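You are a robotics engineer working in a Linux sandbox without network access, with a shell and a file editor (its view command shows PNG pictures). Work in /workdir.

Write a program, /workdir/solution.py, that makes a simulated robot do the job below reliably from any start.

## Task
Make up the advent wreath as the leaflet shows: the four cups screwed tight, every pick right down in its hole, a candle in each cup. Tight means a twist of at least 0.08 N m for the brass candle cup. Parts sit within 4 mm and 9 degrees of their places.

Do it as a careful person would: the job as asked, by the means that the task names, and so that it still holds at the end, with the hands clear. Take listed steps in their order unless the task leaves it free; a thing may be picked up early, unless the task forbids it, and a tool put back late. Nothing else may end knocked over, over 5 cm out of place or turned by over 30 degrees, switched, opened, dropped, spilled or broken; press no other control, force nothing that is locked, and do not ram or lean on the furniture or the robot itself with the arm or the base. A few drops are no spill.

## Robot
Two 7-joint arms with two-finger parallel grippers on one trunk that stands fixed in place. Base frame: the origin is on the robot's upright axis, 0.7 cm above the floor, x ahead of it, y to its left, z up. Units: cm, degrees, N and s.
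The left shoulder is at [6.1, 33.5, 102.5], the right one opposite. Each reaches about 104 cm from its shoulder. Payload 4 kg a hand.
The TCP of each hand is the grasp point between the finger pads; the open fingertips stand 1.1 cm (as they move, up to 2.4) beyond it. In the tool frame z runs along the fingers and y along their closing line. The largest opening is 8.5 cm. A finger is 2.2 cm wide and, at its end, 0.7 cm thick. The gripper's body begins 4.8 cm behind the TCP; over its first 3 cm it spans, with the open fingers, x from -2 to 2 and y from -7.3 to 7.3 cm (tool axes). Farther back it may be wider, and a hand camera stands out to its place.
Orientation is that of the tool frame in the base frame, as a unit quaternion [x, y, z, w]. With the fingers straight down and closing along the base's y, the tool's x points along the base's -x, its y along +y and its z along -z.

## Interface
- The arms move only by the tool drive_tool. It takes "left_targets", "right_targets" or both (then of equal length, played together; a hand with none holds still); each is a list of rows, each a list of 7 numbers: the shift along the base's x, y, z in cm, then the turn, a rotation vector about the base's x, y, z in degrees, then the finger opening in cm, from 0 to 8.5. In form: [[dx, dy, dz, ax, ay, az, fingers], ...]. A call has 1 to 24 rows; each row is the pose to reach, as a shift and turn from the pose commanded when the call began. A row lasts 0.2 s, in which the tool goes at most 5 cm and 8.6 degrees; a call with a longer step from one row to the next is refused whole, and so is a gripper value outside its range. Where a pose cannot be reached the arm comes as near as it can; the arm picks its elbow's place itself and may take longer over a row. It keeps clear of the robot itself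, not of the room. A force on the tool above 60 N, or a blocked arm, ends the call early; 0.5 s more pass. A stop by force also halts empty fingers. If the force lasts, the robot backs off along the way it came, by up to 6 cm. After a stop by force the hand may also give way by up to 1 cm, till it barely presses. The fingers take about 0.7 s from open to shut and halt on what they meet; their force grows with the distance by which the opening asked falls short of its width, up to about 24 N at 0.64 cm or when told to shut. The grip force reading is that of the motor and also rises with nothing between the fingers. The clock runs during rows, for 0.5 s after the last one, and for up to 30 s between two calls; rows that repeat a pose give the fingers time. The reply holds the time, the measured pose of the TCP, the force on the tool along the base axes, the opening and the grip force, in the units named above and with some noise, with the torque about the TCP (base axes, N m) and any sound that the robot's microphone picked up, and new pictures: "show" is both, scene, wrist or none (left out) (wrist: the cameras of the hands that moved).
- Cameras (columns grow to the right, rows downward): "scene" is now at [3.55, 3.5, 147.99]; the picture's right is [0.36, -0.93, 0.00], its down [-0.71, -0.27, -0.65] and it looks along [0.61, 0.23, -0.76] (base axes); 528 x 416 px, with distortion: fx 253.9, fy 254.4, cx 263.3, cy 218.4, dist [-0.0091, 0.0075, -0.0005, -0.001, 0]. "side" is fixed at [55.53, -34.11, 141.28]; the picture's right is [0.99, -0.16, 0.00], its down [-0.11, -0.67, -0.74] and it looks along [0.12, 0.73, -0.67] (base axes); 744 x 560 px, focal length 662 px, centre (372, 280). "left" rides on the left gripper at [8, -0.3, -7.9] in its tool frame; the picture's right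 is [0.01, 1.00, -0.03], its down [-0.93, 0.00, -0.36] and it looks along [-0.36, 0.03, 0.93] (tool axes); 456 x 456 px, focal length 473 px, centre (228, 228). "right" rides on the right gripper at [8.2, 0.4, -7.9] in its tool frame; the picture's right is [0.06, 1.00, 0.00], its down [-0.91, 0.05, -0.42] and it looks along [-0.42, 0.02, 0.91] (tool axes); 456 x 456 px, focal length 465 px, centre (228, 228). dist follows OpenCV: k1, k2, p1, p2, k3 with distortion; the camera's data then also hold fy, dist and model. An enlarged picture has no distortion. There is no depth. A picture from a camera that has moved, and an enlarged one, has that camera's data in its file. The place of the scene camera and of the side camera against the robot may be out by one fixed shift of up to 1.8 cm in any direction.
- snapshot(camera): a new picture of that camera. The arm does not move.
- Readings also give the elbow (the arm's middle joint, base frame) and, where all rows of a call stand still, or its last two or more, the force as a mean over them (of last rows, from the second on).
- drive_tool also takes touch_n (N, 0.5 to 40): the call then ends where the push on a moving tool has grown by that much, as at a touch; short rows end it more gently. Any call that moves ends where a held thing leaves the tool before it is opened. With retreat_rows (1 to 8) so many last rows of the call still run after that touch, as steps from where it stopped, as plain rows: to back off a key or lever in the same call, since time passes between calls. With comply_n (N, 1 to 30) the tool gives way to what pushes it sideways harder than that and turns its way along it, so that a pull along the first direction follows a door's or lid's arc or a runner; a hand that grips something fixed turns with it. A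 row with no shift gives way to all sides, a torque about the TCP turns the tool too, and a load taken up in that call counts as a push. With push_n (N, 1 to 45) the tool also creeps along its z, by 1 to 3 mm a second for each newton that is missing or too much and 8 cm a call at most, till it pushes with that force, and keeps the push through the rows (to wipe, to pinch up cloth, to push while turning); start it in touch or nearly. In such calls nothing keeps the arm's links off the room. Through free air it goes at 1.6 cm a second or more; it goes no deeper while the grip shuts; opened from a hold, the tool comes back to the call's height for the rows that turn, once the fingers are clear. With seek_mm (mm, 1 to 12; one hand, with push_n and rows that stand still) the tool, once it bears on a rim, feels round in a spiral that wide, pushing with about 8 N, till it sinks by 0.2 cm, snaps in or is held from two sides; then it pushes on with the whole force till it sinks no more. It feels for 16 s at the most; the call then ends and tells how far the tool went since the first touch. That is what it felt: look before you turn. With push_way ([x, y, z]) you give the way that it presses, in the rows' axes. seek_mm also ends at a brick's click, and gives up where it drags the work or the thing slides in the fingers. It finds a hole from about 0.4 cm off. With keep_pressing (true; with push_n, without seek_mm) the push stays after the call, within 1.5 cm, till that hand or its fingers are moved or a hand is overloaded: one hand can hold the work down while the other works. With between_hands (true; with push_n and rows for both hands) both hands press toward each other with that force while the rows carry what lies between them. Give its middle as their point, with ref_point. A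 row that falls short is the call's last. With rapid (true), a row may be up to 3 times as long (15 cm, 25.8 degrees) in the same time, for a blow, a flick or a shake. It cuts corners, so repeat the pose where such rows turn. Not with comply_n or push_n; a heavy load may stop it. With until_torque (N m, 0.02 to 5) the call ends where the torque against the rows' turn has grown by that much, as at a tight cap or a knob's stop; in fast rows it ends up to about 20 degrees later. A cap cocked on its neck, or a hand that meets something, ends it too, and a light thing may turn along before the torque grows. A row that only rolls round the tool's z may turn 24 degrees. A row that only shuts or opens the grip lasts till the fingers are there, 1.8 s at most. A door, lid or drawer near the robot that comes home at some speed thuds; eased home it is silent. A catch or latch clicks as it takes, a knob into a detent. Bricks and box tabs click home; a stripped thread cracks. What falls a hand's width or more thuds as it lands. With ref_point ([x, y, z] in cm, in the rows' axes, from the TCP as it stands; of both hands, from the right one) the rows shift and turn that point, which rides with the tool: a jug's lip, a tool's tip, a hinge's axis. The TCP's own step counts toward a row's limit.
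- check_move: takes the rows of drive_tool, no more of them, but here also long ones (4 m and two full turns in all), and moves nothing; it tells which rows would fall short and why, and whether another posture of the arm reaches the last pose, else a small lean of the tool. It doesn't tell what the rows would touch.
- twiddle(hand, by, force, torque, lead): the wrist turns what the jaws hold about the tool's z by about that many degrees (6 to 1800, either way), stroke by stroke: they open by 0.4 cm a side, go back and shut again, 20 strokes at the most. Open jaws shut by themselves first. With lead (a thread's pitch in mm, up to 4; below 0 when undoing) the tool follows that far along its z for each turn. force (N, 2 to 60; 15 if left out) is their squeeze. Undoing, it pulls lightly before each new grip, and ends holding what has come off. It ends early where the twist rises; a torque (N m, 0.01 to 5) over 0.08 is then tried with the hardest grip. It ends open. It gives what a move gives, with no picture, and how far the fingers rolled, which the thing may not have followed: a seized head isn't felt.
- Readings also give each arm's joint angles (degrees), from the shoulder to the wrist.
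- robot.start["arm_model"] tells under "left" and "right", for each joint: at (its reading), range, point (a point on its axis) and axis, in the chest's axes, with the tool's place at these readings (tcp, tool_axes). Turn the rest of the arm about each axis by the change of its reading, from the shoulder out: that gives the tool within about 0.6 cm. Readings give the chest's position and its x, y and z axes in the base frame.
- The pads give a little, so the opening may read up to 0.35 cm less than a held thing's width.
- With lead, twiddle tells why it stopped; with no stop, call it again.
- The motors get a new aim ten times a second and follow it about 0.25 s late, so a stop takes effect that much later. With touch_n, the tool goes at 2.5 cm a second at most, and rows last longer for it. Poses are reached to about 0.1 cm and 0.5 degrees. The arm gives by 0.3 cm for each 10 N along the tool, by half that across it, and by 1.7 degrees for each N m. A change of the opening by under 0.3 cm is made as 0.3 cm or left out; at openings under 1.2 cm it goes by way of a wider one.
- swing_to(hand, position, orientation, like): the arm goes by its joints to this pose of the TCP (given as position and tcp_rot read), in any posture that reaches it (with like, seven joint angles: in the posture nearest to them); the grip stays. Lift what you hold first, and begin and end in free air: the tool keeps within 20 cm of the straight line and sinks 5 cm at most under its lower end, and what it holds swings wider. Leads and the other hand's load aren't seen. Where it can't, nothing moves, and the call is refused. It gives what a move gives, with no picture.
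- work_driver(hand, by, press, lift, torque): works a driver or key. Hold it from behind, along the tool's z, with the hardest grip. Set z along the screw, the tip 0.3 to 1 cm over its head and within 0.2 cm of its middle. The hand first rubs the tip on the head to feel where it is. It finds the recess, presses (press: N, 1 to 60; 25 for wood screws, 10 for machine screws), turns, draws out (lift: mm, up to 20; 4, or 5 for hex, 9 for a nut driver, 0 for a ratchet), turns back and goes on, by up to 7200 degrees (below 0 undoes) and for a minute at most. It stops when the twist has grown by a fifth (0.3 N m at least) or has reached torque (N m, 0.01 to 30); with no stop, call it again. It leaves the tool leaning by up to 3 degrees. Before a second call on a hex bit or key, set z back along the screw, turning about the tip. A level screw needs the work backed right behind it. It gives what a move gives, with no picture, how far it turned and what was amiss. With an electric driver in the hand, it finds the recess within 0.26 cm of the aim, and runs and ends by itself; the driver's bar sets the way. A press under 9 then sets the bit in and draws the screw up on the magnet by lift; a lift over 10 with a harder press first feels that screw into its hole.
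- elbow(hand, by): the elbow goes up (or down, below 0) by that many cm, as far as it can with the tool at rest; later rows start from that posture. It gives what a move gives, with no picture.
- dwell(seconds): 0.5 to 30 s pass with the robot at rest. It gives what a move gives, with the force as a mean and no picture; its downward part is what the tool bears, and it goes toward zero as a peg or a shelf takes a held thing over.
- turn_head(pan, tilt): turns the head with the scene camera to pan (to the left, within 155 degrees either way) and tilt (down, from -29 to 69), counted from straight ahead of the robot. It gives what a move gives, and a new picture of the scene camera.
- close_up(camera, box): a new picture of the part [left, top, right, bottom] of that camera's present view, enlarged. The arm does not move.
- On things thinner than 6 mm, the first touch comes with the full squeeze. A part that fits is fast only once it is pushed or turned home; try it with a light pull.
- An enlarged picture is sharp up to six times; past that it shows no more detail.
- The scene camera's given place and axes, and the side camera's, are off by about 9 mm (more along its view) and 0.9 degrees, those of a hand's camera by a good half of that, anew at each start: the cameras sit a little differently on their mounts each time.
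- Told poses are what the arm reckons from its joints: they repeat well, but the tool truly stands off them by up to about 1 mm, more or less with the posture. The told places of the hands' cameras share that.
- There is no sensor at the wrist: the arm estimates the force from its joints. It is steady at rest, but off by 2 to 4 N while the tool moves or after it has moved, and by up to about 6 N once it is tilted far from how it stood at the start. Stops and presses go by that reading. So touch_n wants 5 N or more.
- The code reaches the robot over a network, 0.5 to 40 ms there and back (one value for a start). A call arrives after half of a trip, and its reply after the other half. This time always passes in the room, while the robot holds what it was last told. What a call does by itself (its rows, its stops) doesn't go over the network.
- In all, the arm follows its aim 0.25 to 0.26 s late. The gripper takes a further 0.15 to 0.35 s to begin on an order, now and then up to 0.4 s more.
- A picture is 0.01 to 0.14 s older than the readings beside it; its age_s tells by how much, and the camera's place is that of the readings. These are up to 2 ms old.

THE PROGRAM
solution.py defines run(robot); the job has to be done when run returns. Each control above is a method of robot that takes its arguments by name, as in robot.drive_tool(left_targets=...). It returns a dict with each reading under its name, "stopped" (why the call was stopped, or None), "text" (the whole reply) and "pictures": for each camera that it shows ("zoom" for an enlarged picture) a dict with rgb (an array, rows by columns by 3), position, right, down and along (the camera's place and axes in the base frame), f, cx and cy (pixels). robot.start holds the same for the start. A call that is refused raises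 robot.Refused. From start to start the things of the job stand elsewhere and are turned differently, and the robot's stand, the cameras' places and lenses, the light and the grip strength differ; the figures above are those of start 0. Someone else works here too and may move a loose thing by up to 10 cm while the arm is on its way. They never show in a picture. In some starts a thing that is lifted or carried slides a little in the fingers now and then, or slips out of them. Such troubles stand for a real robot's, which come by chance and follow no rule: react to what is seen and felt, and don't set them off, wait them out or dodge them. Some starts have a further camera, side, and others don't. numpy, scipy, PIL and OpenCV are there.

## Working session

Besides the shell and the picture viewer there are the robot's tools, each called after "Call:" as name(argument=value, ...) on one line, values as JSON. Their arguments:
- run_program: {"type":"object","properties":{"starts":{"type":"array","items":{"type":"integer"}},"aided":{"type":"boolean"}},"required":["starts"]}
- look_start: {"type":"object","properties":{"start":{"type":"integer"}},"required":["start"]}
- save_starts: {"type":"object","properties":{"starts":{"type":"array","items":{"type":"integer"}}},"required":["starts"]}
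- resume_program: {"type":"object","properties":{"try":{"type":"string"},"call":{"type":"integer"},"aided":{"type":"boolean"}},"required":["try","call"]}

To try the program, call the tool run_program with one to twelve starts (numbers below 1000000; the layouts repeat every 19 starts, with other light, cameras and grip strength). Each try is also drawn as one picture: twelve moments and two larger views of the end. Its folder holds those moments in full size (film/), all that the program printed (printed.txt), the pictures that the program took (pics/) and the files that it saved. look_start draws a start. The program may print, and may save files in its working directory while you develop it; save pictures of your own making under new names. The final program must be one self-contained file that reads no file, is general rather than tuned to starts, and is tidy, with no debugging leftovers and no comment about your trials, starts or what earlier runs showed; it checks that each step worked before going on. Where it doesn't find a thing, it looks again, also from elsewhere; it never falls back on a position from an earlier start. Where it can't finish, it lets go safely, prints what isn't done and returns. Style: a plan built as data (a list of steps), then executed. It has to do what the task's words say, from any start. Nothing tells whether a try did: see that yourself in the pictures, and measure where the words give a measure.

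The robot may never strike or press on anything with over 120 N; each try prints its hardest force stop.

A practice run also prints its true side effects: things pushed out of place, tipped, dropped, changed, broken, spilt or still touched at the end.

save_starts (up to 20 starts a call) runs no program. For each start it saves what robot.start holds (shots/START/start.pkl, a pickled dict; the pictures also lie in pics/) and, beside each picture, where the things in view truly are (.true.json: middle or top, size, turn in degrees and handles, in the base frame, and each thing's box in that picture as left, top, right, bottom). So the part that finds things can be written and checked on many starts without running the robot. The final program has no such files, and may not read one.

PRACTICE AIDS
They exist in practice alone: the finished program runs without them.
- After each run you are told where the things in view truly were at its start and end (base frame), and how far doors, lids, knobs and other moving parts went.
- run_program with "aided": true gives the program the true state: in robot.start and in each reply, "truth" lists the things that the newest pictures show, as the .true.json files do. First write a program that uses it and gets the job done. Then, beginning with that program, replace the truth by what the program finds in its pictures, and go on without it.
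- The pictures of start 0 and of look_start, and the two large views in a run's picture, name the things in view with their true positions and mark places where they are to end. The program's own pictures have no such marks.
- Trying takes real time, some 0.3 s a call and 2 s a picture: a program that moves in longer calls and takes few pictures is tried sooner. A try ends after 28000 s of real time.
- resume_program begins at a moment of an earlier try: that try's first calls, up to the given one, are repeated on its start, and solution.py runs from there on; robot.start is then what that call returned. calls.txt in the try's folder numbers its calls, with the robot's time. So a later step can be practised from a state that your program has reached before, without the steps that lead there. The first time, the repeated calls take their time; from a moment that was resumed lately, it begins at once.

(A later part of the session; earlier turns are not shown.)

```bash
                self.bench.note(self.look_at_slice())
                self.look_round([spot], lambda: True)

    def finish(self):
        if self.bench:
            for action in (self.empty_hand, self.put_down_here, self.go_home):
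                try:
                    action()
                except Setback as setback:
                    print(f"{action.__name__}: {setback}")

    # ---- getting about
    def travel(self, goal, ignore=None):
        """Goes up, across and down to the pose, no higher than it takes to clear everything."""
        arm, options = self.arm, []
        for extra in np.arange(0, 21, 1.5):
            height = max(arm.pose.place[2], goal.place[2]) + extra
            start, end = [arm.raised(pose, height - pose.place[2]) for pose in (arm.pose, goal)]
            way = np.array([pose.apply(arm.bulk()) for pose in arm.line(start, end, 1.5)])
            room = self.bench.clearance(way, ignore).min()
            options.append((min(room, 1.4) - 0.02 * extra, start, end))
            if room > 1.4:
                break
        arm.move(*max(options, key=lambda option: option[0])[1:], goal)

    def is_wound_up(self):
        """Whether the arm's joints have strayed far from the plain elbow-up posture."""
        return abs(self.arm.reading("joint angles") - self.arm.posture(self.arm.pose)).max() > 45

    def go_home(self):
        if norm(self.arm.pose.place - self.arm.home.place) > 1:
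            try:
                self.travel(self.arm.home)
            except Setback:
                if self.bench.clearance(self.arm.pose.apply(self.arm.bulk())) < 6:
                    raise
                self.arm.swing_home()
        if self.is_wound_up():
            self.arm.swing_home()

    def use(self, arm):
        if arm is not self.arm or self.is_wound_up():
            self.go_home()
        self.arm = arm

    # ---- looking
    def look_at(self, target, distance, other=None):
        """A picture of the target from above, by the working hand if it can get there."""
        for further, arm in product((0, 5, 10), sorted(self.arms, key=lambda a: a is not self.arm)):
            pose = plan_view(self.bench, arm, target, distance + further, other)
            if pose:
                if arm is not self.arm:
                    self.use(arm)
                arm.opening = MAX_OPENING
                self.travel(pose)
                return arm.look()
        raise Setback("neither hand can look there")

    def look_at_slice(self):
        for distance, aside in [(31, 0), (42, 0), *product([42], circle(9, 3))]:
            view = self.look_at(self.bench.slice.centre + aside, distance)
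            if self.bench.relocate(view, self.bench.slice.centre):
                return view
        raise Setback("the slice is out of sight")

    def look_round(self, spots, wanted):
        """Looks for parts at one spot after another, for as long as that is wanted."""
        for spot in spots:
            if not wanted():
                break
            nearest = min(self.arms, key=lambda a: norm(spot - a.shoulder) - 6 * (a is self.arm))
            if plan_view(self.bench, nearest, spot, 38):
                self.use(nearest)
                self.bench.note(self.look_at(spot, 38))

    def hunt(self, kinds, lookouts):
        spots = [self.bench.slice.at(*lookout) for lookout in lookouts]
        self.look_round(spots, lambda: any(map(self.bench.lacks, kinds)))

    def inspect(self, part):
        """The part as two close pictures show it."""
        wood = self.bench.slice
        first = self.look_at(part.middle, 20)
        views = [first, self.look_at(part.middle, 20, first)]
        self.bench.note(first)
        self.bench.forget(part)
        levels = wood.table_height + wood.scale * np.array([0, 0.5, 1, 1.5]) * SLICE_THICKNESS
        for pixel in sorted(blobs(first, part), key=lambda pixel: norm(pixel - first.centre))[:2]:
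            found = recognise(views, part, pixel, levels)
            if found and all(norm(found.middle - other.middle) > 2 for other in self.bench.seated):
                self.bench.add(found)
                if norm(found.middle - part.middle) < 5:
                    return found
        raise Setback(f"the {part.kind} is no longer where it was")

    # ---- the steps that find things
    def wide_views(self):
        """Pictures of the whole table from one camera and direction after another."""
        yield "scene", self.arm.call("snapshot", camera="scene")
        if self.has_side_camera:
            yield "side", self.arm.call("snapshot", camera="side")
        for pan in (0, 30, -30):
            yield "scene", self.arm.call("turn_head", pan=pan, tilt=48)
        for arm, inward in product(self.arms, (20, 50)):
            arm.move(Pose(arm.home.place + [6, 0, 14], tool_axes(-arm.side * inward, 60)))
            try:
                yield arm.name, arm.call("snapshot", camera=arm.name)
            finally:
                arm.move(arm.home)

    def find_slice(self):
        for arm in self.arms:
            arm.swing_home()
        with closing(self.wide_views()) as replies:
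            for camera, reply in replies:
                view = View.of(reply["pictures"][camera])
                for near in view.on_level(warm_patches(view), WORK_HEIGHT):
                    if view.pixels_per_cm(near) < 1:
                        continue
                    zoom = self.arm.call("close_up", camera=camera, box=view.box_round(near, 15))
                    wood = spot_slice(View.of(zoom["pictures"]["zoom"]), near)
                    if wood:
                        self.bench = Bench(wood)
                        return
        raise Setback("no camera shows the slice")

    def gauge_slice(self, hand):
        """Measures the slice, the leaflet and the hand's own camera by looks from all sides."""
        self.use(next(arm for arm in self.arms if arm.name == hand))
        arm, bench, sightings = self.arm, self.bench, []
        for aside, tilt, roll, distance in ((0, 24, 0, 42), (0, 24, 70, 30), (0, 24, -70, 30),
                                            (0, 50, 0, 26), (40, 30, 0, 23), (-40, 30, 0, 23)):
            azimuth = arm.bearing(bench.slice.centre) + aside
            target = bench.slice.centre + 3 * bool(roll) * heading(azimuth + roll)
            pose = arm.viewpoint(target, distance, tool_axes(azimuth, tilt, roll))
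            self.travel(arm.leaned_into_reach(pose, target))
            picture = arm.picture()
            holes = sight_holes(picture, bench.slice)
            if holes:
                sightings.append((picture, *holes))
            elif not sightings:
                self.go_home()
                self.find_slice()
                raise Setback("the slice was not under the hand")
            bench.slice, correction, misfit = adjust(sightings, bench.slice)
            views = [replace(view, pose=view.pose @ correction) for view, _, _ in sightings]
            colour = wood_colour(views, bench.slice)
            views = [replace(view, wood=colour) for view in views]
            bench.leaflet = find_leaflet(views, bench.slice) or bench.leaflet
        if len(sightings) < 5 or misfit > 1.5:
            raise Setback("the pictures of the slice do not agree")
        arm.correction, arm.wood_colour = correction, colour

    def survey(self):
        """Finds the loose parts, their racks and the leaflet's ends."""
        bench, wood = self.bench, self.bench.slice
        back = azimuth_of(bench.leaflet.axes[:, 0] if bench.leaflet else wood.centre)
        bench.slice = replace(wood, yaw=back + wrap(wood.yaw - back, 90.0))
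        views = [self.look_at(wood.centre, 38)]
        for distance, angle in LOOKOUTS[::-1]:
            spot = wood.centre + distance * heading(back + angle)
            self.use(min(self.arms, key=lambda a: norm(spot - a.shoulder) - 6 * (a is self.arm)))
            views.append(self.look_at(spot, 38))
        bench.leaflet = find_leaflet(views, wood) or bench.leaflet
        for view in views:
            bench.note(view)
        self.hunt(SHAPES, FURTHER_LOOKOUTS)
        bench.spare_spots = [np.r_[part.foot[:2], wood.table_height]
                             for part in bench.loose if part.kind == "cup"]

    # ---- handling one part
    def grip(self, part, pose, opening):
        arm = self.arm
        arm.opening = opening
        self.travel(pose.shifted(4.5 * UP), part)
        views = [arm.look()]
        now = fitted(part, views, SLIDE)
        if norm(now.middle - part.middle) > 0.7 or not is_there(views, now):
            raise Setback(f"the {part.kind} has been moved")
        if arm.feel(pose, 0.5) and norm(arm.pose.place - pose.place) > 0.5:
            raise Setback(f"the fingers met something on their way to the {part.kind}")
        arm.fingers(0)
        if not 0.75 < arm.width / part.width < 1.2:
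            raise Setback(f"the fingers did not close on the {part.kind}")

    def take(self, part, pose):
        arm = self.arm
        self.grip(part, pose, part.width + 1.6)
        arm.load = part.moved(arm.pose.inverse())
        arm.load.foot[1] -= arm.load.middle[1]
        self.bench.forget(part)
        self.source = arm.pose
        arm.move(arm.pose.shifted(3.5 * UP), step=0.7)

    def put_down(self, pose):
        """Lowers the held part at that pose of the tool till it bears, and lets it go."""
        self.travel(pose.shifted(3 * UP))
        self.arm.feel(pose.shifted(-0.5 * UP), 0.2)
        self.bench.add(self.arm.held)
        self.arm.let_go()

    def put_down_here(self):
        arm = self.arm
        if arm.load:
            drop = arm.held.skin()[:, 2].min() - self.bench.slice.table_height
            arm.feel(arm.pose.shifted(-drop * UP), 0.3)
            arm.let_go()

    def empty_hand(self):
        if self.arm.load:
            self.arm.move(self.arm.raised(self.arm.pose, 3), step=1)
            self.put_down(self.source)
        elif self.arm.opening < MAX_OPENING:
            self.arm.let_go()

    def over(self, goal, axes):
        """The tool's pose with these axes that has the held part at its goal."""
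        return Pose(goal.foot - axes @ self.arm.load.foot, axes)

    def sight_seat(self, seat, pose):
        """Measures the seat anew from close by, with the hand that holds its part."""
        bench = self.bench
        place = bench.slice.at(seat.radius, seat.angle)
        mark = min(bench.marks(), key=lambda mark: norm(mark - place) + 0.1 * norm(mark - bench.slice.centre))
        self.travel(plan_sighting(bench, self.arm, pose, mark + max(0, 2 * seat.height) * UP))
        if not bench.relocate(self.arm.look(), place):
            raise Setback("the slice has been moved")

    def insert(self, seat, axes):
        """Feels for the seat with the held part, touch by touch, and pushes the part home."""
        arm, goal = self.arm, self.bench.slice.seated(seat)
        home, depth = self.over(goal, axes), goal.scale * seat.depth
        entered = depth - (0.22 if seat.kind == "cup" else 0.8)
        search = Search(np.cross(UP, axes[:, 1]), norm(goal.middle - goal.foot))
        self.travel(home.shifted((depth + 2.0) * UP))
        for touch in range(MOST_TOUCHES):
            aim = home.shifted(search.likeliest())
            hover = max(depth, (arm.held.foot - goal.foot)[2]) + 0.35 if touch else depth + 0.7
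            arm.move(arm.pose.shifted((aim.place - arm.pose.place)[2] * UP + hover * UP),
                     aim.shifted(hover * UP))
            arm.feel(aim.shifted(-0.4 * UP), 0.15)
            if (arm.held.foot - goal.foot)[2] < entered:
                break
            search.missed(arm.held.foot - goal.foot)
        else:
            raise Setback(f"{seat} does not go in")
        if (arm.held.foot - goal.foot)[2] > 0.5 and seat.kind != "cup":
            arm.press_down(10)

    def next_part(self, seat):
        """The part to take next: one that is in the way on the slice, else the handiest."""
        def rank(part):
            snags = sum(norm(part.middle - snag) < 2 for snag in self.snags)
            astray = self.bench.slice.is_under(part.middle)
            return snags // 2, not astray, not part.upright, norm(part.foot[:2])

        self.hunt([seat.kind], LOOKOUTS + FURTHER_LOOKOUTS)
        parts = [part for part in self.bench.loose if part.kind == seat.kind]
        if not parts:
            raise Setback(f"no {seat.kind} is to be found")
        part = min(parts, key=rank)
        self.snags.append(part.middle)
        return part

    # ---- the steps that build the wreath
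    def place(self, seat):
        bench = self.bench
        for _ in range(3):
            part, goal = self.next_part(seat), bench.slice.seated(seat)
            rough = plan_transfer(bench, self.arms, part, goal)
            self.use(rough.arm if rough else self.arm)
            part = self.inspect(part)
            if bench.holds(seat, part):
                bench.forget(part)
                break
            transfer = (plan_transfer(bench, [self.arm], part, goal)
                        or plan_transfer(bench, self.arms, part, goal)
                        or plan_regrip(bench, self.arms, part, goal))
            if not transfer:
                raise Setback(f"there is no way to grip the {seat.kind}")
            if transfer.arm is not self.arm:
                self.use(transfer.arm)
            self.take(part, transfer.take)
            if transfer.goal is goal:
                self.sight_seat(seat, transfer.give)
                self.insert(seat, transfer.give.axes)
                self.release_into(seat)
                break
            self.put_down(self.over(transfer.goal, transfer.give.axes))
        else:
            raise Setback(f"the {seat.kind} does not stay as it is put down")
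        bench.filled.append(seat)

    def release_into(self, seat):
        part = self.bench.slice.seated(seat)
        self.bench.add(part)
        self.arm.let_go()
        if not self.bench.shows_filled(self.look_at_slice(), seat):
            raise Setback(f"{seat} does not look right")
        self.bench.forget(part)

    def tighten(self, seat):
        """Turns the cup clockwise, stroke by stroke, till it has stood fast four times running."""
        if seat not in self.bench.filled:
            self.place(seat)
        cup = self.bench.slice.seated(replace(seat, height=THREAD_LENGTH))
        arm, start, sweep = plan_strokes(self.bench, self.arms, cup)
        self.use(arm)
        self.grip(cup, start, cup.width + 2.0)
        pace = 120 / max(15, norm(arm.lean_and_twist(start)[0]))
        turned = at = stops = 0

        def arc(begin, end, step, lift=0.0):
            sunk = min(THREAD_PITCH * turned / 360, THREAD_LENGTH)
            angles = np.linspace(begin, end, int(np.ceil(abs(end - begin) / step)) + 1)
            return [start.turned(-angle * UP, cup.foot).shifted((lift - sunk) * UP)
                    for angle in angles]

        while stops < 4 and turned < MOST_TURNING and arm.width > 0.75 * cup.width:
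            if at > sweep - 14:
                arm.fingers(cup.width + 2.0)
                arm.follow(arc(at, 0, pace, 0.4) + 2 * arc(0, 0, pace))
                arm.fingers(0)
                at = 0
            stroke = arc(at, at + 12, 2) if stops else arc(at, sweep, pace)
            stopped = arm.follow(stroke + stroke[-1:], until_torque=0.15 if stops else 0.2)
            stops = stops + 1 if "torque" in stopped else 0
            now = arm.lean_and_twist(start)[1] - arm.lean_and_twist(arm.aim)[1]
            turned, at = turned + max(now - at, 1), now
        arm.fingers(cup.width + 1.0)
        arm.let_go()
        if not self.bench.shows_filled(self.look_at_slice(), seat):
            self.bench.filled.remove(seat)
            raise Setback(f"{seat} has come off its stud")
        if stops < 4:
            raise Setback(f"{seat} does not get tight")

    def check_wreath(self):
        view = self.look_at_slice()
        for seat in PICKS + CANDLES:
            if seat in self.bench.filled and not self.bench.shows_filled(view, seat):
                self.bench.filled.remove(seat)
                self.bench.add(self.bench.slice.seated(seat))
        for seat in PICKS + CANDLES:
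            if seat not in self.bench.filled:
                self.place(seat)


def run(robot):
    job, steps = Job(robot), list(PLAN)
    while steps and job.carry_out(*steps[0]):
        steps.pop(0)
    job.finish()
    for step in steps:
        print("Not done:", *step)
    if not steps:
        print("The wreath is made up.")
E
sed -i 's/^MAX_OPENING = 8.5/MAX_OPENING = 8.5\nWORK_HEIGHT = 80.0      # of things on a common table; it only sizes the first look/' src/a_base.py
sed -i 's/^        self.source = None          # where the held part was taken/&\n        self.snags = []             # where parts were when they were gone for/' src/e_job.py
cat > dev/wrap.py <<'E'

# ======== dev wrapper
import pickle as _pk, time as _tm, traceback as _tb, builtins as _bi
np.set_printoptions(precision=2,suppress=True,linewidth=200)
_NOTES=[]; _P=[None]
def _note(*a):
    _NOTES.append('%4d %6.1f '%(_P[0].n,_P[0].t)+' '.join(str(x) for x in a))
def print(*a):
    _note('PRINT',*a); _bi.print(_P[0].n,*[str(x)[:110] for x in a])
def _fmt(x):
    if isinstance(x,Part): return f'{x.kind}{x.foot}'+('' if x.axis[2]>.9999 else f'<{angle_between(x.axis,UP):.0f}@{azimuth_of(x.axis):.0f}')
    if isinstance(x,Transfer): return f'T({x.cost:.1f} {x.arm.name} {_fmt(x.take)} {_fmt(x.give)})'
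    if isinstance(x,Pose): return f'{x.place}l{angle_between(x.axes[:,2],-UP):.0f}@{azimuth_of(x.axes[:,2]):.0f}c{azimuth_of(x.axes[:,0]):.0f}'
    if isinstance(x,Arm): return x.name
    if isinstance(x,(tuple,list)): return '('+' '.join(_fmt(y) for y in x)+')'
    if isinstance(x,(View,Bench,Job)) or callable(x) or (isinstance(x,np.ndarray) and x.size>6): return ''
    if isinstance(x,float): return f'{x:.2f}'
    return str(x)
def _trace(owner,name,extra=None):
    f=owner[name] if isinstance(owner,dict) else getattr(owner,name)
    def g(*a,**k):
        t=_tm.process_time(); n=_P[0].n
        try: r=f(*a,**k)
        except Setback as e: _note(name,_fmt(a),'FAILED'); raise
        _note(name,_fmt(a),'->',_fmt(r),extra(*a) if extra else '','calls',_P[0].n-n,'cpu %.1f'%(_tm.process_time()-t)); return r
    owner.__setitem__(name,g) if isinstance(owner,dict) else setattr(owner,name,g)
_sl=lambda b:f'slice {b.slice.centre} {b.slice.yaw:.1f} {b.slice.scale:.3f}'
for _n in ('plan_regrip','plan_strokes'): _trace(globals(),_n)
for _n in ('inspect','put_down','tighten','place','recover'): _trace(Job,_n)
_trace(Job,'gauge_slice',lambda j,*a:_sl(j.bench)); _trace(Job,'find_slice',lambda j:_sl(j.bench))
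_trace(Job,'survey',lambda j:_fmt(j.bench.leaflet)+_fmt(j.bench.loose))
_trace(Job,'take',lambda j,p,*a:f'{j.arm.name} w {j.arm.width/p.width:.2f}')
_trace(Job,'insert',lambda j,s,*a:f'off {j.arm.held.foot-j.bench.slice.seated(s).foot} f {j.arm.reading("ft_force")}')
_trace(Bench,'relocate',lambda b,*a:_sl(b)); _trace(Arm,'swing_home')
class _Proxy:
    def __init__(s,r):
        s._r=r; s.start=r.start; s.Refused=r.Refused; s.n=0; s.t=0; s.job=None
        s._log=[dict(name='start',args={},reply=s._slim(r.start),mark={},stack=[])]
    def _slim(s,r): return {k:({c:{a:(cv2.imencode('.png',np.asarray(b))[1].tobytes() if a=='rgb' else b) for a,b in p.items()} for c,p in v.items()} if k=='pictures' else v) for k,v in r.items() if k!='arm_model' or '_log' not in s.__dict__}
    def _state(s):
        j=s.job; P=lambda p:(p.kind,p.scale,p.foot,p.axis)
        if not j or not j.bench: return {}
        b=j.bench; a=j.arm
        return dict(slice=(b.slice.centre,b.slice.yaw,b.slice.scale),loose=[P(p) for p in b.loose],filled=[(x.kind,x.angle) for x in b.filled],leaflet=b.leaflet and (b.leaflet.place,b.leaflet.axes),arm=a.name,load=a.load and P(a.load),corr=(a.correction.place,a.correction.axes),wood=a.wood_colour,aim=(a.aim.place,a.aim.axes))
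    def __getattr__(s,name):
        f=getattr(s._r,name)
        def call(**k):
            s.n+=1; st=[x.name for x in _tb.extract_stack()[4:-2] if x.name!='g']; m=s._state()
            k=_meddle(s,name,k,st)
            try: r=f(**k)
            except s.Refused as e:
                s._log.append(dict(name=name,args=k,reply={'refused':str(e)},mark=m,stack=st)); raise
            s.t=r.get('time_s',s.t); s._log.append(dict(name=name,args=k,reply=s._slim(r),mark=m,stack=st)); r.pop('truth',None); return r
        return call
def _meddle(s,name,k,st): return k
_init=Job.__init__
def _i(self,robot): _init(self,robot); robot.job=self
Job.__init__=_i
_run=run
def run(robot):
    p=_P[0]=_Proxy(robot); t=_tm.time()
    try: _run(p)
    except Exception: _bi.print('CRASH',_tb.format_exc()[-900:])
    finally:
        _pk.dump(p._log,open('log.pkl','wb')); open('notes.txt','w').write('\n'.join(_NOTES)+'\n'); _bi.print('real %.0f cpu %.0f'%(_tm.time()-t,_tm.process_time()))
E
./build.sh dev/wrap.py; python3 -m pyflakes solution.py 2>/dev/null | head
```

```text
1629 solution.py
```

```bash
cd /workdir && ls && wc -l src/*.py dev/wrap.py && cat build.sh && cat src/a_base.py src/b1_view.py
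```

```text
__pycache__
build.sh
dev
last.sh
mont.py
pics
runs
shots
solution.py
src
start0
summ.py
v
  282 src/a_base.py
  120 src/b1_view.py
  134 src/b2_slice.py
  170 src/b3_parts.py
  125 src/b4_bench.py
  180 src/c_arm.py
  149 src/d_grips.py
  396 src/e_job.py
   65 dev/wrap.py
 1621 total
#!/bin/bash
# usage: build.sh [extra files]
cd /workdir; for f in src/*.py "$@"; do cat $f; echo; done | sed -e :a -e '/^\n*$/{$d;N;ba' -e '}' > solution.py; python3 -m py_compile solution.py && wc -l solution.py
"""Makes up the advent wreath: cups screwed on, picks pushed home, candles set in.

Units are cm, degrees, N and N m; places are in the robot's base frame.
"""
from dataclasses import dataclass, field, replace
from functools import cached_property, partial
from itertools import product

import cv2
import numpy as np
from scipy.optimize import least_squares
from scipy.spatial.transform import Rotation

# ---------------------------------------------------------------- the kit
# Its proportions for a slice of 22 cm; the true size is measured at the start.
SLICE_RADIUS, SLICE_THICKNESS = 11.0, 5.0
INNER_RING, OUTER_RING, STUD_RING = 3.1, 8.4, 7.6
HOLE_RADIUS, HOLE_DEPTH = 0.27, 2.0
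STUD_HEIGHT, THREAD_LENGTH, THREAD_PITCH = 0.8, 0.35, 0.1
CUP_HEIGHT, CUP_DEPTH, FLANGE_HEIGHT = 3.2, 2.0, 1.15
RACK_HEIGHT = 2.6
LEAFLET_WIDTH, LEAFLET_HEIGHT, LEAFLET_LEAN = 42.0, 28.0, 24.0


@dataclass(frozen=True)
class Shape:
    pieces: tuple       # convex pieces from the foot up: a material and its (height, radius) steps
    grip_height: float
    grip_width: float
    rests: tuple        # its axis's angles from upright when it lies on a table


STEM = ("leaf", ((0, 0.25), (2.2, 0.25)))
SHAPES = {
    "cup": Shape((("brass", ((0, 1.1), (0.55, 1.1))),
                  ("brass", ((0.55, 1.1), (0.85, 1.95), (1.15, 2.0))),
                  ("brass", ((1.15, 1.35), (3.2, 1.4)))), 2.1, 2.7, (105,)),
    "ball": Shape((STEM, ("silver", ((2.3, 0.25), (2.42, 0.61), (2.77, 1.13), (3.3, 1.48),
                                     (3.9, 1.6), (4.5, 1.48), (5.03, 1.13), (5.38, 0.61),
                                     (5.5, 0.0)))), 3.9, 3.17, (69,)),
    "cone": Shape((STEM, ("frost", ((2.2, 0.25), (2.4, 1.2), (3.0, 1.55), (3.7, 1.62), (4.9, 1.2),
                                    (5.8, 0.6), (6.1, 0.0)))), 3.8, 2.95, (90, 119)),
    "boxwood": Shape((STEM, ("leaf", ((2.2, 0.25), (2.6, 1.9), (3.1, 2.2), (3.9, 2.1),
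                                      (4.9, 1.45), (5.4, 0.4)))), 3.8, 4.3, (90, 127, 170)),
    "candle": Shape((("wax", ((0, 0.95), (0.2, 1.08), (2.0, 1.08))),
                     ("wax", ((2.0, 1.08), (9.8, 1.08), (10.6, 0.6), (11.0, 0.1)))),
                    7.2, 2.16, (90,)),
}


@dataclass(frozen=True)
class Seat:
    """The place of one part on the slice."""
    kind: str
    radius: float
    angle: float        # from the side that faces the leaflet, toward the left
    height: float       # of the part's foot over the slice's top
    depth: float        # how far the part goes into or onto its seat

    def __str__(self):
        return f"the {self.kind} at {self.angle} degrees"


# ---------------------------------------------------------------- the plan
CUPS = [Seat("cup", STUD_RING, angle, 0.0, STUD_HEIGHT) for angle in (-45, 45, -135, 135)]
PICKS = [Seat(kind, ring, angle, -HOLE_DEPTH, HOLE_DEPTH)
         for kind, ring, angles in (("cone", INNER_RING, (0, 180)),
                                    ("ball", INNER_RING, (-90, 90)),
                                    ("boxwood", OUTER_RING, (0, 90, -90, 180)))
         for angle in angles]
CANDLES = [Seat("candle", STUD_RING, cup.angle, CUP_HEIGHT - CUP_DEPTH, CUP_DEPTH) for cup in CUPS]

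# Each step names a method of Job and its arguments.
PLAN = [("find_slice",),
        ("gauge_slice", "left"),
        ("gauge_slice", "right"),
        ("survey",),
        *[(action, seat) for seat in CUPS for action in ("place", "tighten")],
        *[("place", seat) for seat in PICKS + CANDLES],
        ("check_wreath",)]

# ---------------------------------------------------------------- the robot
UPPER_ARM, FOREARM, WRIST_TO_TCP = 42.1, 31.4, 31.0
NEAREST_WRIST, FARTHEST_WRIST = 29.0, 71.5
MAX_OPENING = 8.5
WORK_HEIGHT = 80.0      # of things on a common table; it only sizes the first look
UP = np.array([0.0, 0.0, 1.0])


class Setback(Exception):
    """A step went wrong in a way that a fresh look and another try may mend."""


# ---------------------------------------------------------------- geometry
def norm(v):
    return np.linalg.norm(v, axis=-1)


def unit(v):
    return v / norm(v)[..., None]


def wrap(angle, period=360.0):
    return (angle + period / 2) % period - period / 2


def heading(azimuth):
    a = np.radians(azimuth)
    return np.stack([np.cos(a), np.sin(a), np.zeros_like(a)], -1)


def azimuth_of(v):
    return np.degrees(np.arctan2(v[..., 1], v[..., 0]))


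def circle(radius, count):
    return radius * heading(np.arange(count) * 360 / count)


def angle_between(a, b):
    return np.degrees(np.arctan2(norm(np.cross(a, b)), np.sum(a * b, -1)))


def turn(rotvec):
    return Rotation.from_rotvec(rotvec, degrees=True).as_matrix()


def rotvec_of(matrix):
    return Rotation.from_matrix(matrix).as_rotvec(degrees=True)


def swing(a, b):
    """The rotation vector that takes direction a to direction b by the shortest way."""
    axis = np.cross(a, b)
    return axis / max(norm(axis), 1e-9) * angle_between(a, b)


def tool_axes(azimuth, tilt=0.0, roll=0.0):
    """Fingers down with the camera toward the azimuth, then leaning that way, then rolled."""
    return Rotation.from_euler("ZYZ", [azimuth, 180 - tilt, 180 + roll], degrees=True).as_matrix()


@dataclass(frozen=True)
class Pose:
    place: np.ndarray
    axes: np.ndarray

    def __matmul__(self, other):
        return Pose(self.apply(other.place), self.axes @ other.axes)

    def apply(self, points):
        return points @ self.axes.T + self.place

    def inverse(self):
        return Pose(-self.place @ self.axes, self.axes.T)

    def shifted(self, by):
        return Pose(self.place + by, self.axes)

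    def turned(self, rotvec, pivot):
        matrix = turn(rotvec)
        return Pose(pivot + matrix @ (self.place - pivot), matrix @ self.axes)

    @property
    def wrist(self):
        return self.place - WRIST_TO_TCP * self.axes[:, 2]


@dataclass(eq=False)
class Part:
    kind: str
    scale: float
    foot: np.ndarray
    axis: np.ndarray = field(default_factory=UP.copy)

    @property
    def pieces(self):
        return [(material, self.scale * np.array(steps))
                for material, steps in SHAPES[self.kind].pieces]

    @property
    def profile(self):
        return np.vstack([steps for _, steps in self.pieces])

    @property
    def width(self):
        return self.scale * SHAPES[self.kind].grip_width

    @property
    def middle(self):
        """The point on the axis that the fingers close on."""
        return self.at(SHAPES[self.kind].grip_height)

    @property
    def upright(self):
        return angle_between(self.axis, UP) < 15

    def at(self, height):
        return self.foot + self.scale * height * self.axis

    def moved(self, pose):
        return Part(self.kind, self.scale, pose.apply(self.foot), pose.axes @ self.axis)

    def rings(self, count, profile=None):
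        """Points round the part's surface: one ring for each step of the profile."""
        height, radius = (self.profile if profile is None else profile).T[..., None, None]
        round_about = circle(1.0, count) @ turn(swing(UP, self.axis)).T
        return self.foot + height * self.axis + radius * round_about

    def skin(self):
        height, radius = self.profile.T
        steps = np.union1d(height, np.arange(0, height[-1], 1.5))
        return self.rings(8, np.c_[steps, np.interp(steps, height, radius)]).reshape(-1, 3)

    def distance(self, points):
        """How far the points are from the part; below 0 inside it."""
        along = (points - self.foot) @ self.axis
        out = norm(points - self.foot - along[..., None] * self.axis)
        profile = self.profile
        return np.min([cylinder_distance(out, along, (r0 + r1) / 2, h0, h1)
                       for (h0, r0), (h1, r1) in zip(profile, profile[1:])], axis=0)


def cylinder_distance(out, along, radius, low, high):
    side, end = out - radius, np.maximum(low - along, along - high)
    return np.hypot(np.maximum(side, 0), np.maximum(end, 0)) + np.minimum(np.maximum(side, end), 0)


@dataclass(frozen=True)
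class Slice:
    centre: np.ndarray      # of the top face
    yaw: float              # toward hole number 0 of either ring
    scale: float

    def at(self, radius, angle):
        return self.centre + self.scale * radius * heading(self.yaw + angle)

    def seated(self, seat):
        """The part as it is to stand in that seat."""
        foot = self.at(seat.radius, seat.angle) + self.scale * seat.height * UP
        return Part(seat.kind, self.scale, foot)

    def is_under(self, point):
        return norm((point - self.centre)[:2]) < self.radius

    @property
    def holes(self):
        return np.vstack([self.at(ring, 90.0 * np.arange(4)) for ring in (INNER_RING, OUTER_RING)])

    @property
    def radius(self):
        return self.scale * SLICE_RADIUS

    @property
    def table_height(self):
        return self.centre[2] - self.scale * SLICE_THICKNESS


def fingertip_reach(opening):
    """How far the fingertips stand beyond the TCP."""
    return np.sqrt(32.66 - (opening / 2 - 0.6) ** 2) - 3.315


def finger_points(opening):
    """A cloud of points on each of the two fingers, in the tool frame."""
    tip, gap = fingertip_reach(opening), opening / 2
    sections = ((0, 0.7, 1.1), (0.7, 1.2, 1.1), (1.6, 1.45, 1.1), (2.6, 1.55, 1.1),
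                (3.6, 1.8, 1.2), (4.6, 2.9, 1.4), (6.0, 3.2, 1.6))
    return np.array([[(x * half_width, side * (gap + y * thickness), tip - back)
                      for (back, thickness, half_width), x, y
                      in product(sections, (-1, 0, 1), (0, 1))] for side in (-1, 1)])


def hand_points(opening):
    """Points on the fingers, the gripper's body, the camera and the wrist, in the tool frame."""
    body = product((-2, 2), (-7, -4.5, -2, 0, 2, 4.5, 7), (-5, -8))
    camera = product((5, 7.5, 10), (-2.2, 0, 2.2), (-7, -10.5))
    wrist = [circle(radius, 8) + z * UP
             for z, radius in ((-9, 4.5), (-13, 6.5), (-18, 7.5), (-25, 5), (-31, 5))]
    return np.vstack([*finger_points(opening), *body, *camera, *wrist])


# ---------------------------------------------------------------- pictures
def blurred(image, sigma):
    return cv2.GaussianBlur(np.float32(image), (0, 0), max(sigma, 0.3))


def disc(diameter):
    return cv2.getStructuringElement(cv2.MORPH_ELLIPSE, (int(diameter) | 1,) * 2)


def ramp(value, low, high):
    return np.clip((value - low) / (high - low), 0.0, 1.0)


def sample(image, pixels):
    """The image's values at the pixels, interpolated."""
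    flat = np.float32(pixels).reshape(-1, pixels.shape[-2], 2)
    values = cv2.remap(image, flat, None, cv2.INTER_LINEAR, borderMode=cv2.BORDER_REPLICATE)
    return values.reshape(pixels.shape[:-1] + image.shape[2:])


def peaks(image, spacing, count):
    """The pixels of the image's highest peaks, the highest first."""
    rows, columns = np.nonzero((image == cv2.dilate(image, disc(2 * spacing))) & (image > 0))
    return np.c_[columns, rows][np.argsort(-image[rows, columns])[:count]].astype(float)


@dataclass(frozen=True)
class View:
    """A picture with its camera; pixel (0, 0) is the middle of the top left pixel."""
    rgb: np.ndarray
    pose: Pose
    focal: float
    centre: np.ndarray
    wood: np.ndarray = None     # the colour that this camera gives to the slice's top
    hand: tuple = ()            # clouds of points on the fingers and on what they hold

    @staticmethod
    def of(picture):
        axes = np.array([picture["right"], picture["down"], picture["along"]], float).T
        pose = Pose(np.array(picture["position"], float), Rotation.from_matrix(axes).as_matrix())
        return View(np.asarray(picture["rgb"]), pose, float(picture["f"]),
                    np.array([picture["cx"], picture["cy"]]) - 0.5)

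    @property
    def size(self):
        return np.array(self.rgb.shape[1::-1])

    def project(self, points):
        local = (points - self.pose.place) @ self.pose.axes
        return self.centre + self.focal * local[..., :2] / np.maximum(local[..., 2:], 0.1)

    def rays(self, pixels):
        flat = (pixels - self.centre) / self.focal
        return unit(np.concatenate([flat, np.ones_like(flat[..., :1])], -1) @ self.pose.axes.T)

    def on_level(self, pixels, height):
        """Where the pixels' rays meet the level plane at that height."""
        rays = self.rays(pixels)
        return self.pose.place + rays * (height - self.pose.place[2]) / rays[..., 2:]

    def pixels_per_cm(self, point):
        return self.focal / ((point - self.pose.place) @ self.pose.axes[:, 2])

    def shows(self, points):
        return sample(self.clear, self.project(points)) > 0.9

    def amount(self, material, points):
        return sample(self.stuff[material], self.project(points))

    def box_round(self, point, radius):
        half = np.minimum(radius * self.pixels_per_cm(point) / self.size[1], 0.5) * self.size
        middle = np.clip(self.project(point), half, self.size - half)
        return [int(round(x)) for x in (*(middle - half), *(middle + half))]

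    def mask(self, clouds):
        """1 on the convex hulls of the clouds of points, 0 elsewhere."""
        mask = np.zeros(self.rgb.shape[:2], np.uint8)
        for cloud in clouds:
            corners = np.int32(16 * np.clip(self.project(cloud.reshape(-1, 3)), -5000, 5000))
            cv2.fillConvexPoly(mask, cv2.convexHull(corners), 1, shift=4)
        return mask

    @cached_property
    def clear(self):
        """1 where the hand does not block the picture, 0 where it does and along the border."""
        free = 1 - cv2.dilate(self.mask(self.hand), disc(13))
        return np.float32(np.pad(free[2:-2, 2:-2], 2))

    @cached_property
    def tones(self):
        """The logarithms of red, green and blue, each 0 on the slice's wood."""
        return np.float32(np.log(blurred(self.rgb, 0.9) / self.wood + 0.03))

    @cached_property
    def grain(self):
        """The direction across the edge at each pixel, as a vector of twice that angle."""
        down, right = np.gradient(self.tones, axis=(0, 1))
        power = blurred((right ** 2 + down ** 2).sum(axis=-1), 1.0)
        doubled = blurred(np.stack([right ** 2 - down ** 2, 2 * right * down], 2).sum(axis=-1), 1.0)
        return doubled / (power + 3 * np.median(power) + 1e-6)[..., None]

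    @cached_property
    def stuff(self):
        """For each material, how much each pixel looks like it, from 0 to 1."""
        red, green, blue = np.moveaxis(self.tones, -1, 0)
        red, blue, light = red - green, blue - green, np.exp(green)
        wax = ramp(red + 0.4 * blue, 0.3, 0.7)
        leaf = ramp(red, -0.08, -0.2) * ramp(blue, 0.2, 0.08) * ramp(light, 0.7, 0.5)
        yellow = ramp(blue, -0.15, -0.35) * (1 - leaf) * (1 - wax)
        glare = ramp(light, 1.05, 1.2) * ramp(np.hypot(red, blue), 0.05, 0.09)
        grey = ramp(blue - red, 0.12, 0.28) * ramp(blue - red, 0.62, 0.5) * (1 - leaf)
        brown = ramp(light, 0.4, 0.28) * ramp(abs(blue - red - 0.15), 0.22, 0.14) * (1 - leaf)
        return {"brass": np.maximum(yellow, glare),
                "wax": wax,
                "leaf": leaf,
                "silver": grey,
                "frost": np.maximum(grey, brown),
                "paper": grey * ramp(light, 0.35, 0.5),
                "rack": ramp(abs(red - 0.14), 0.14, 0.08) * ramp(abs(blue + 0.05), 0.2, 0.14)}
```

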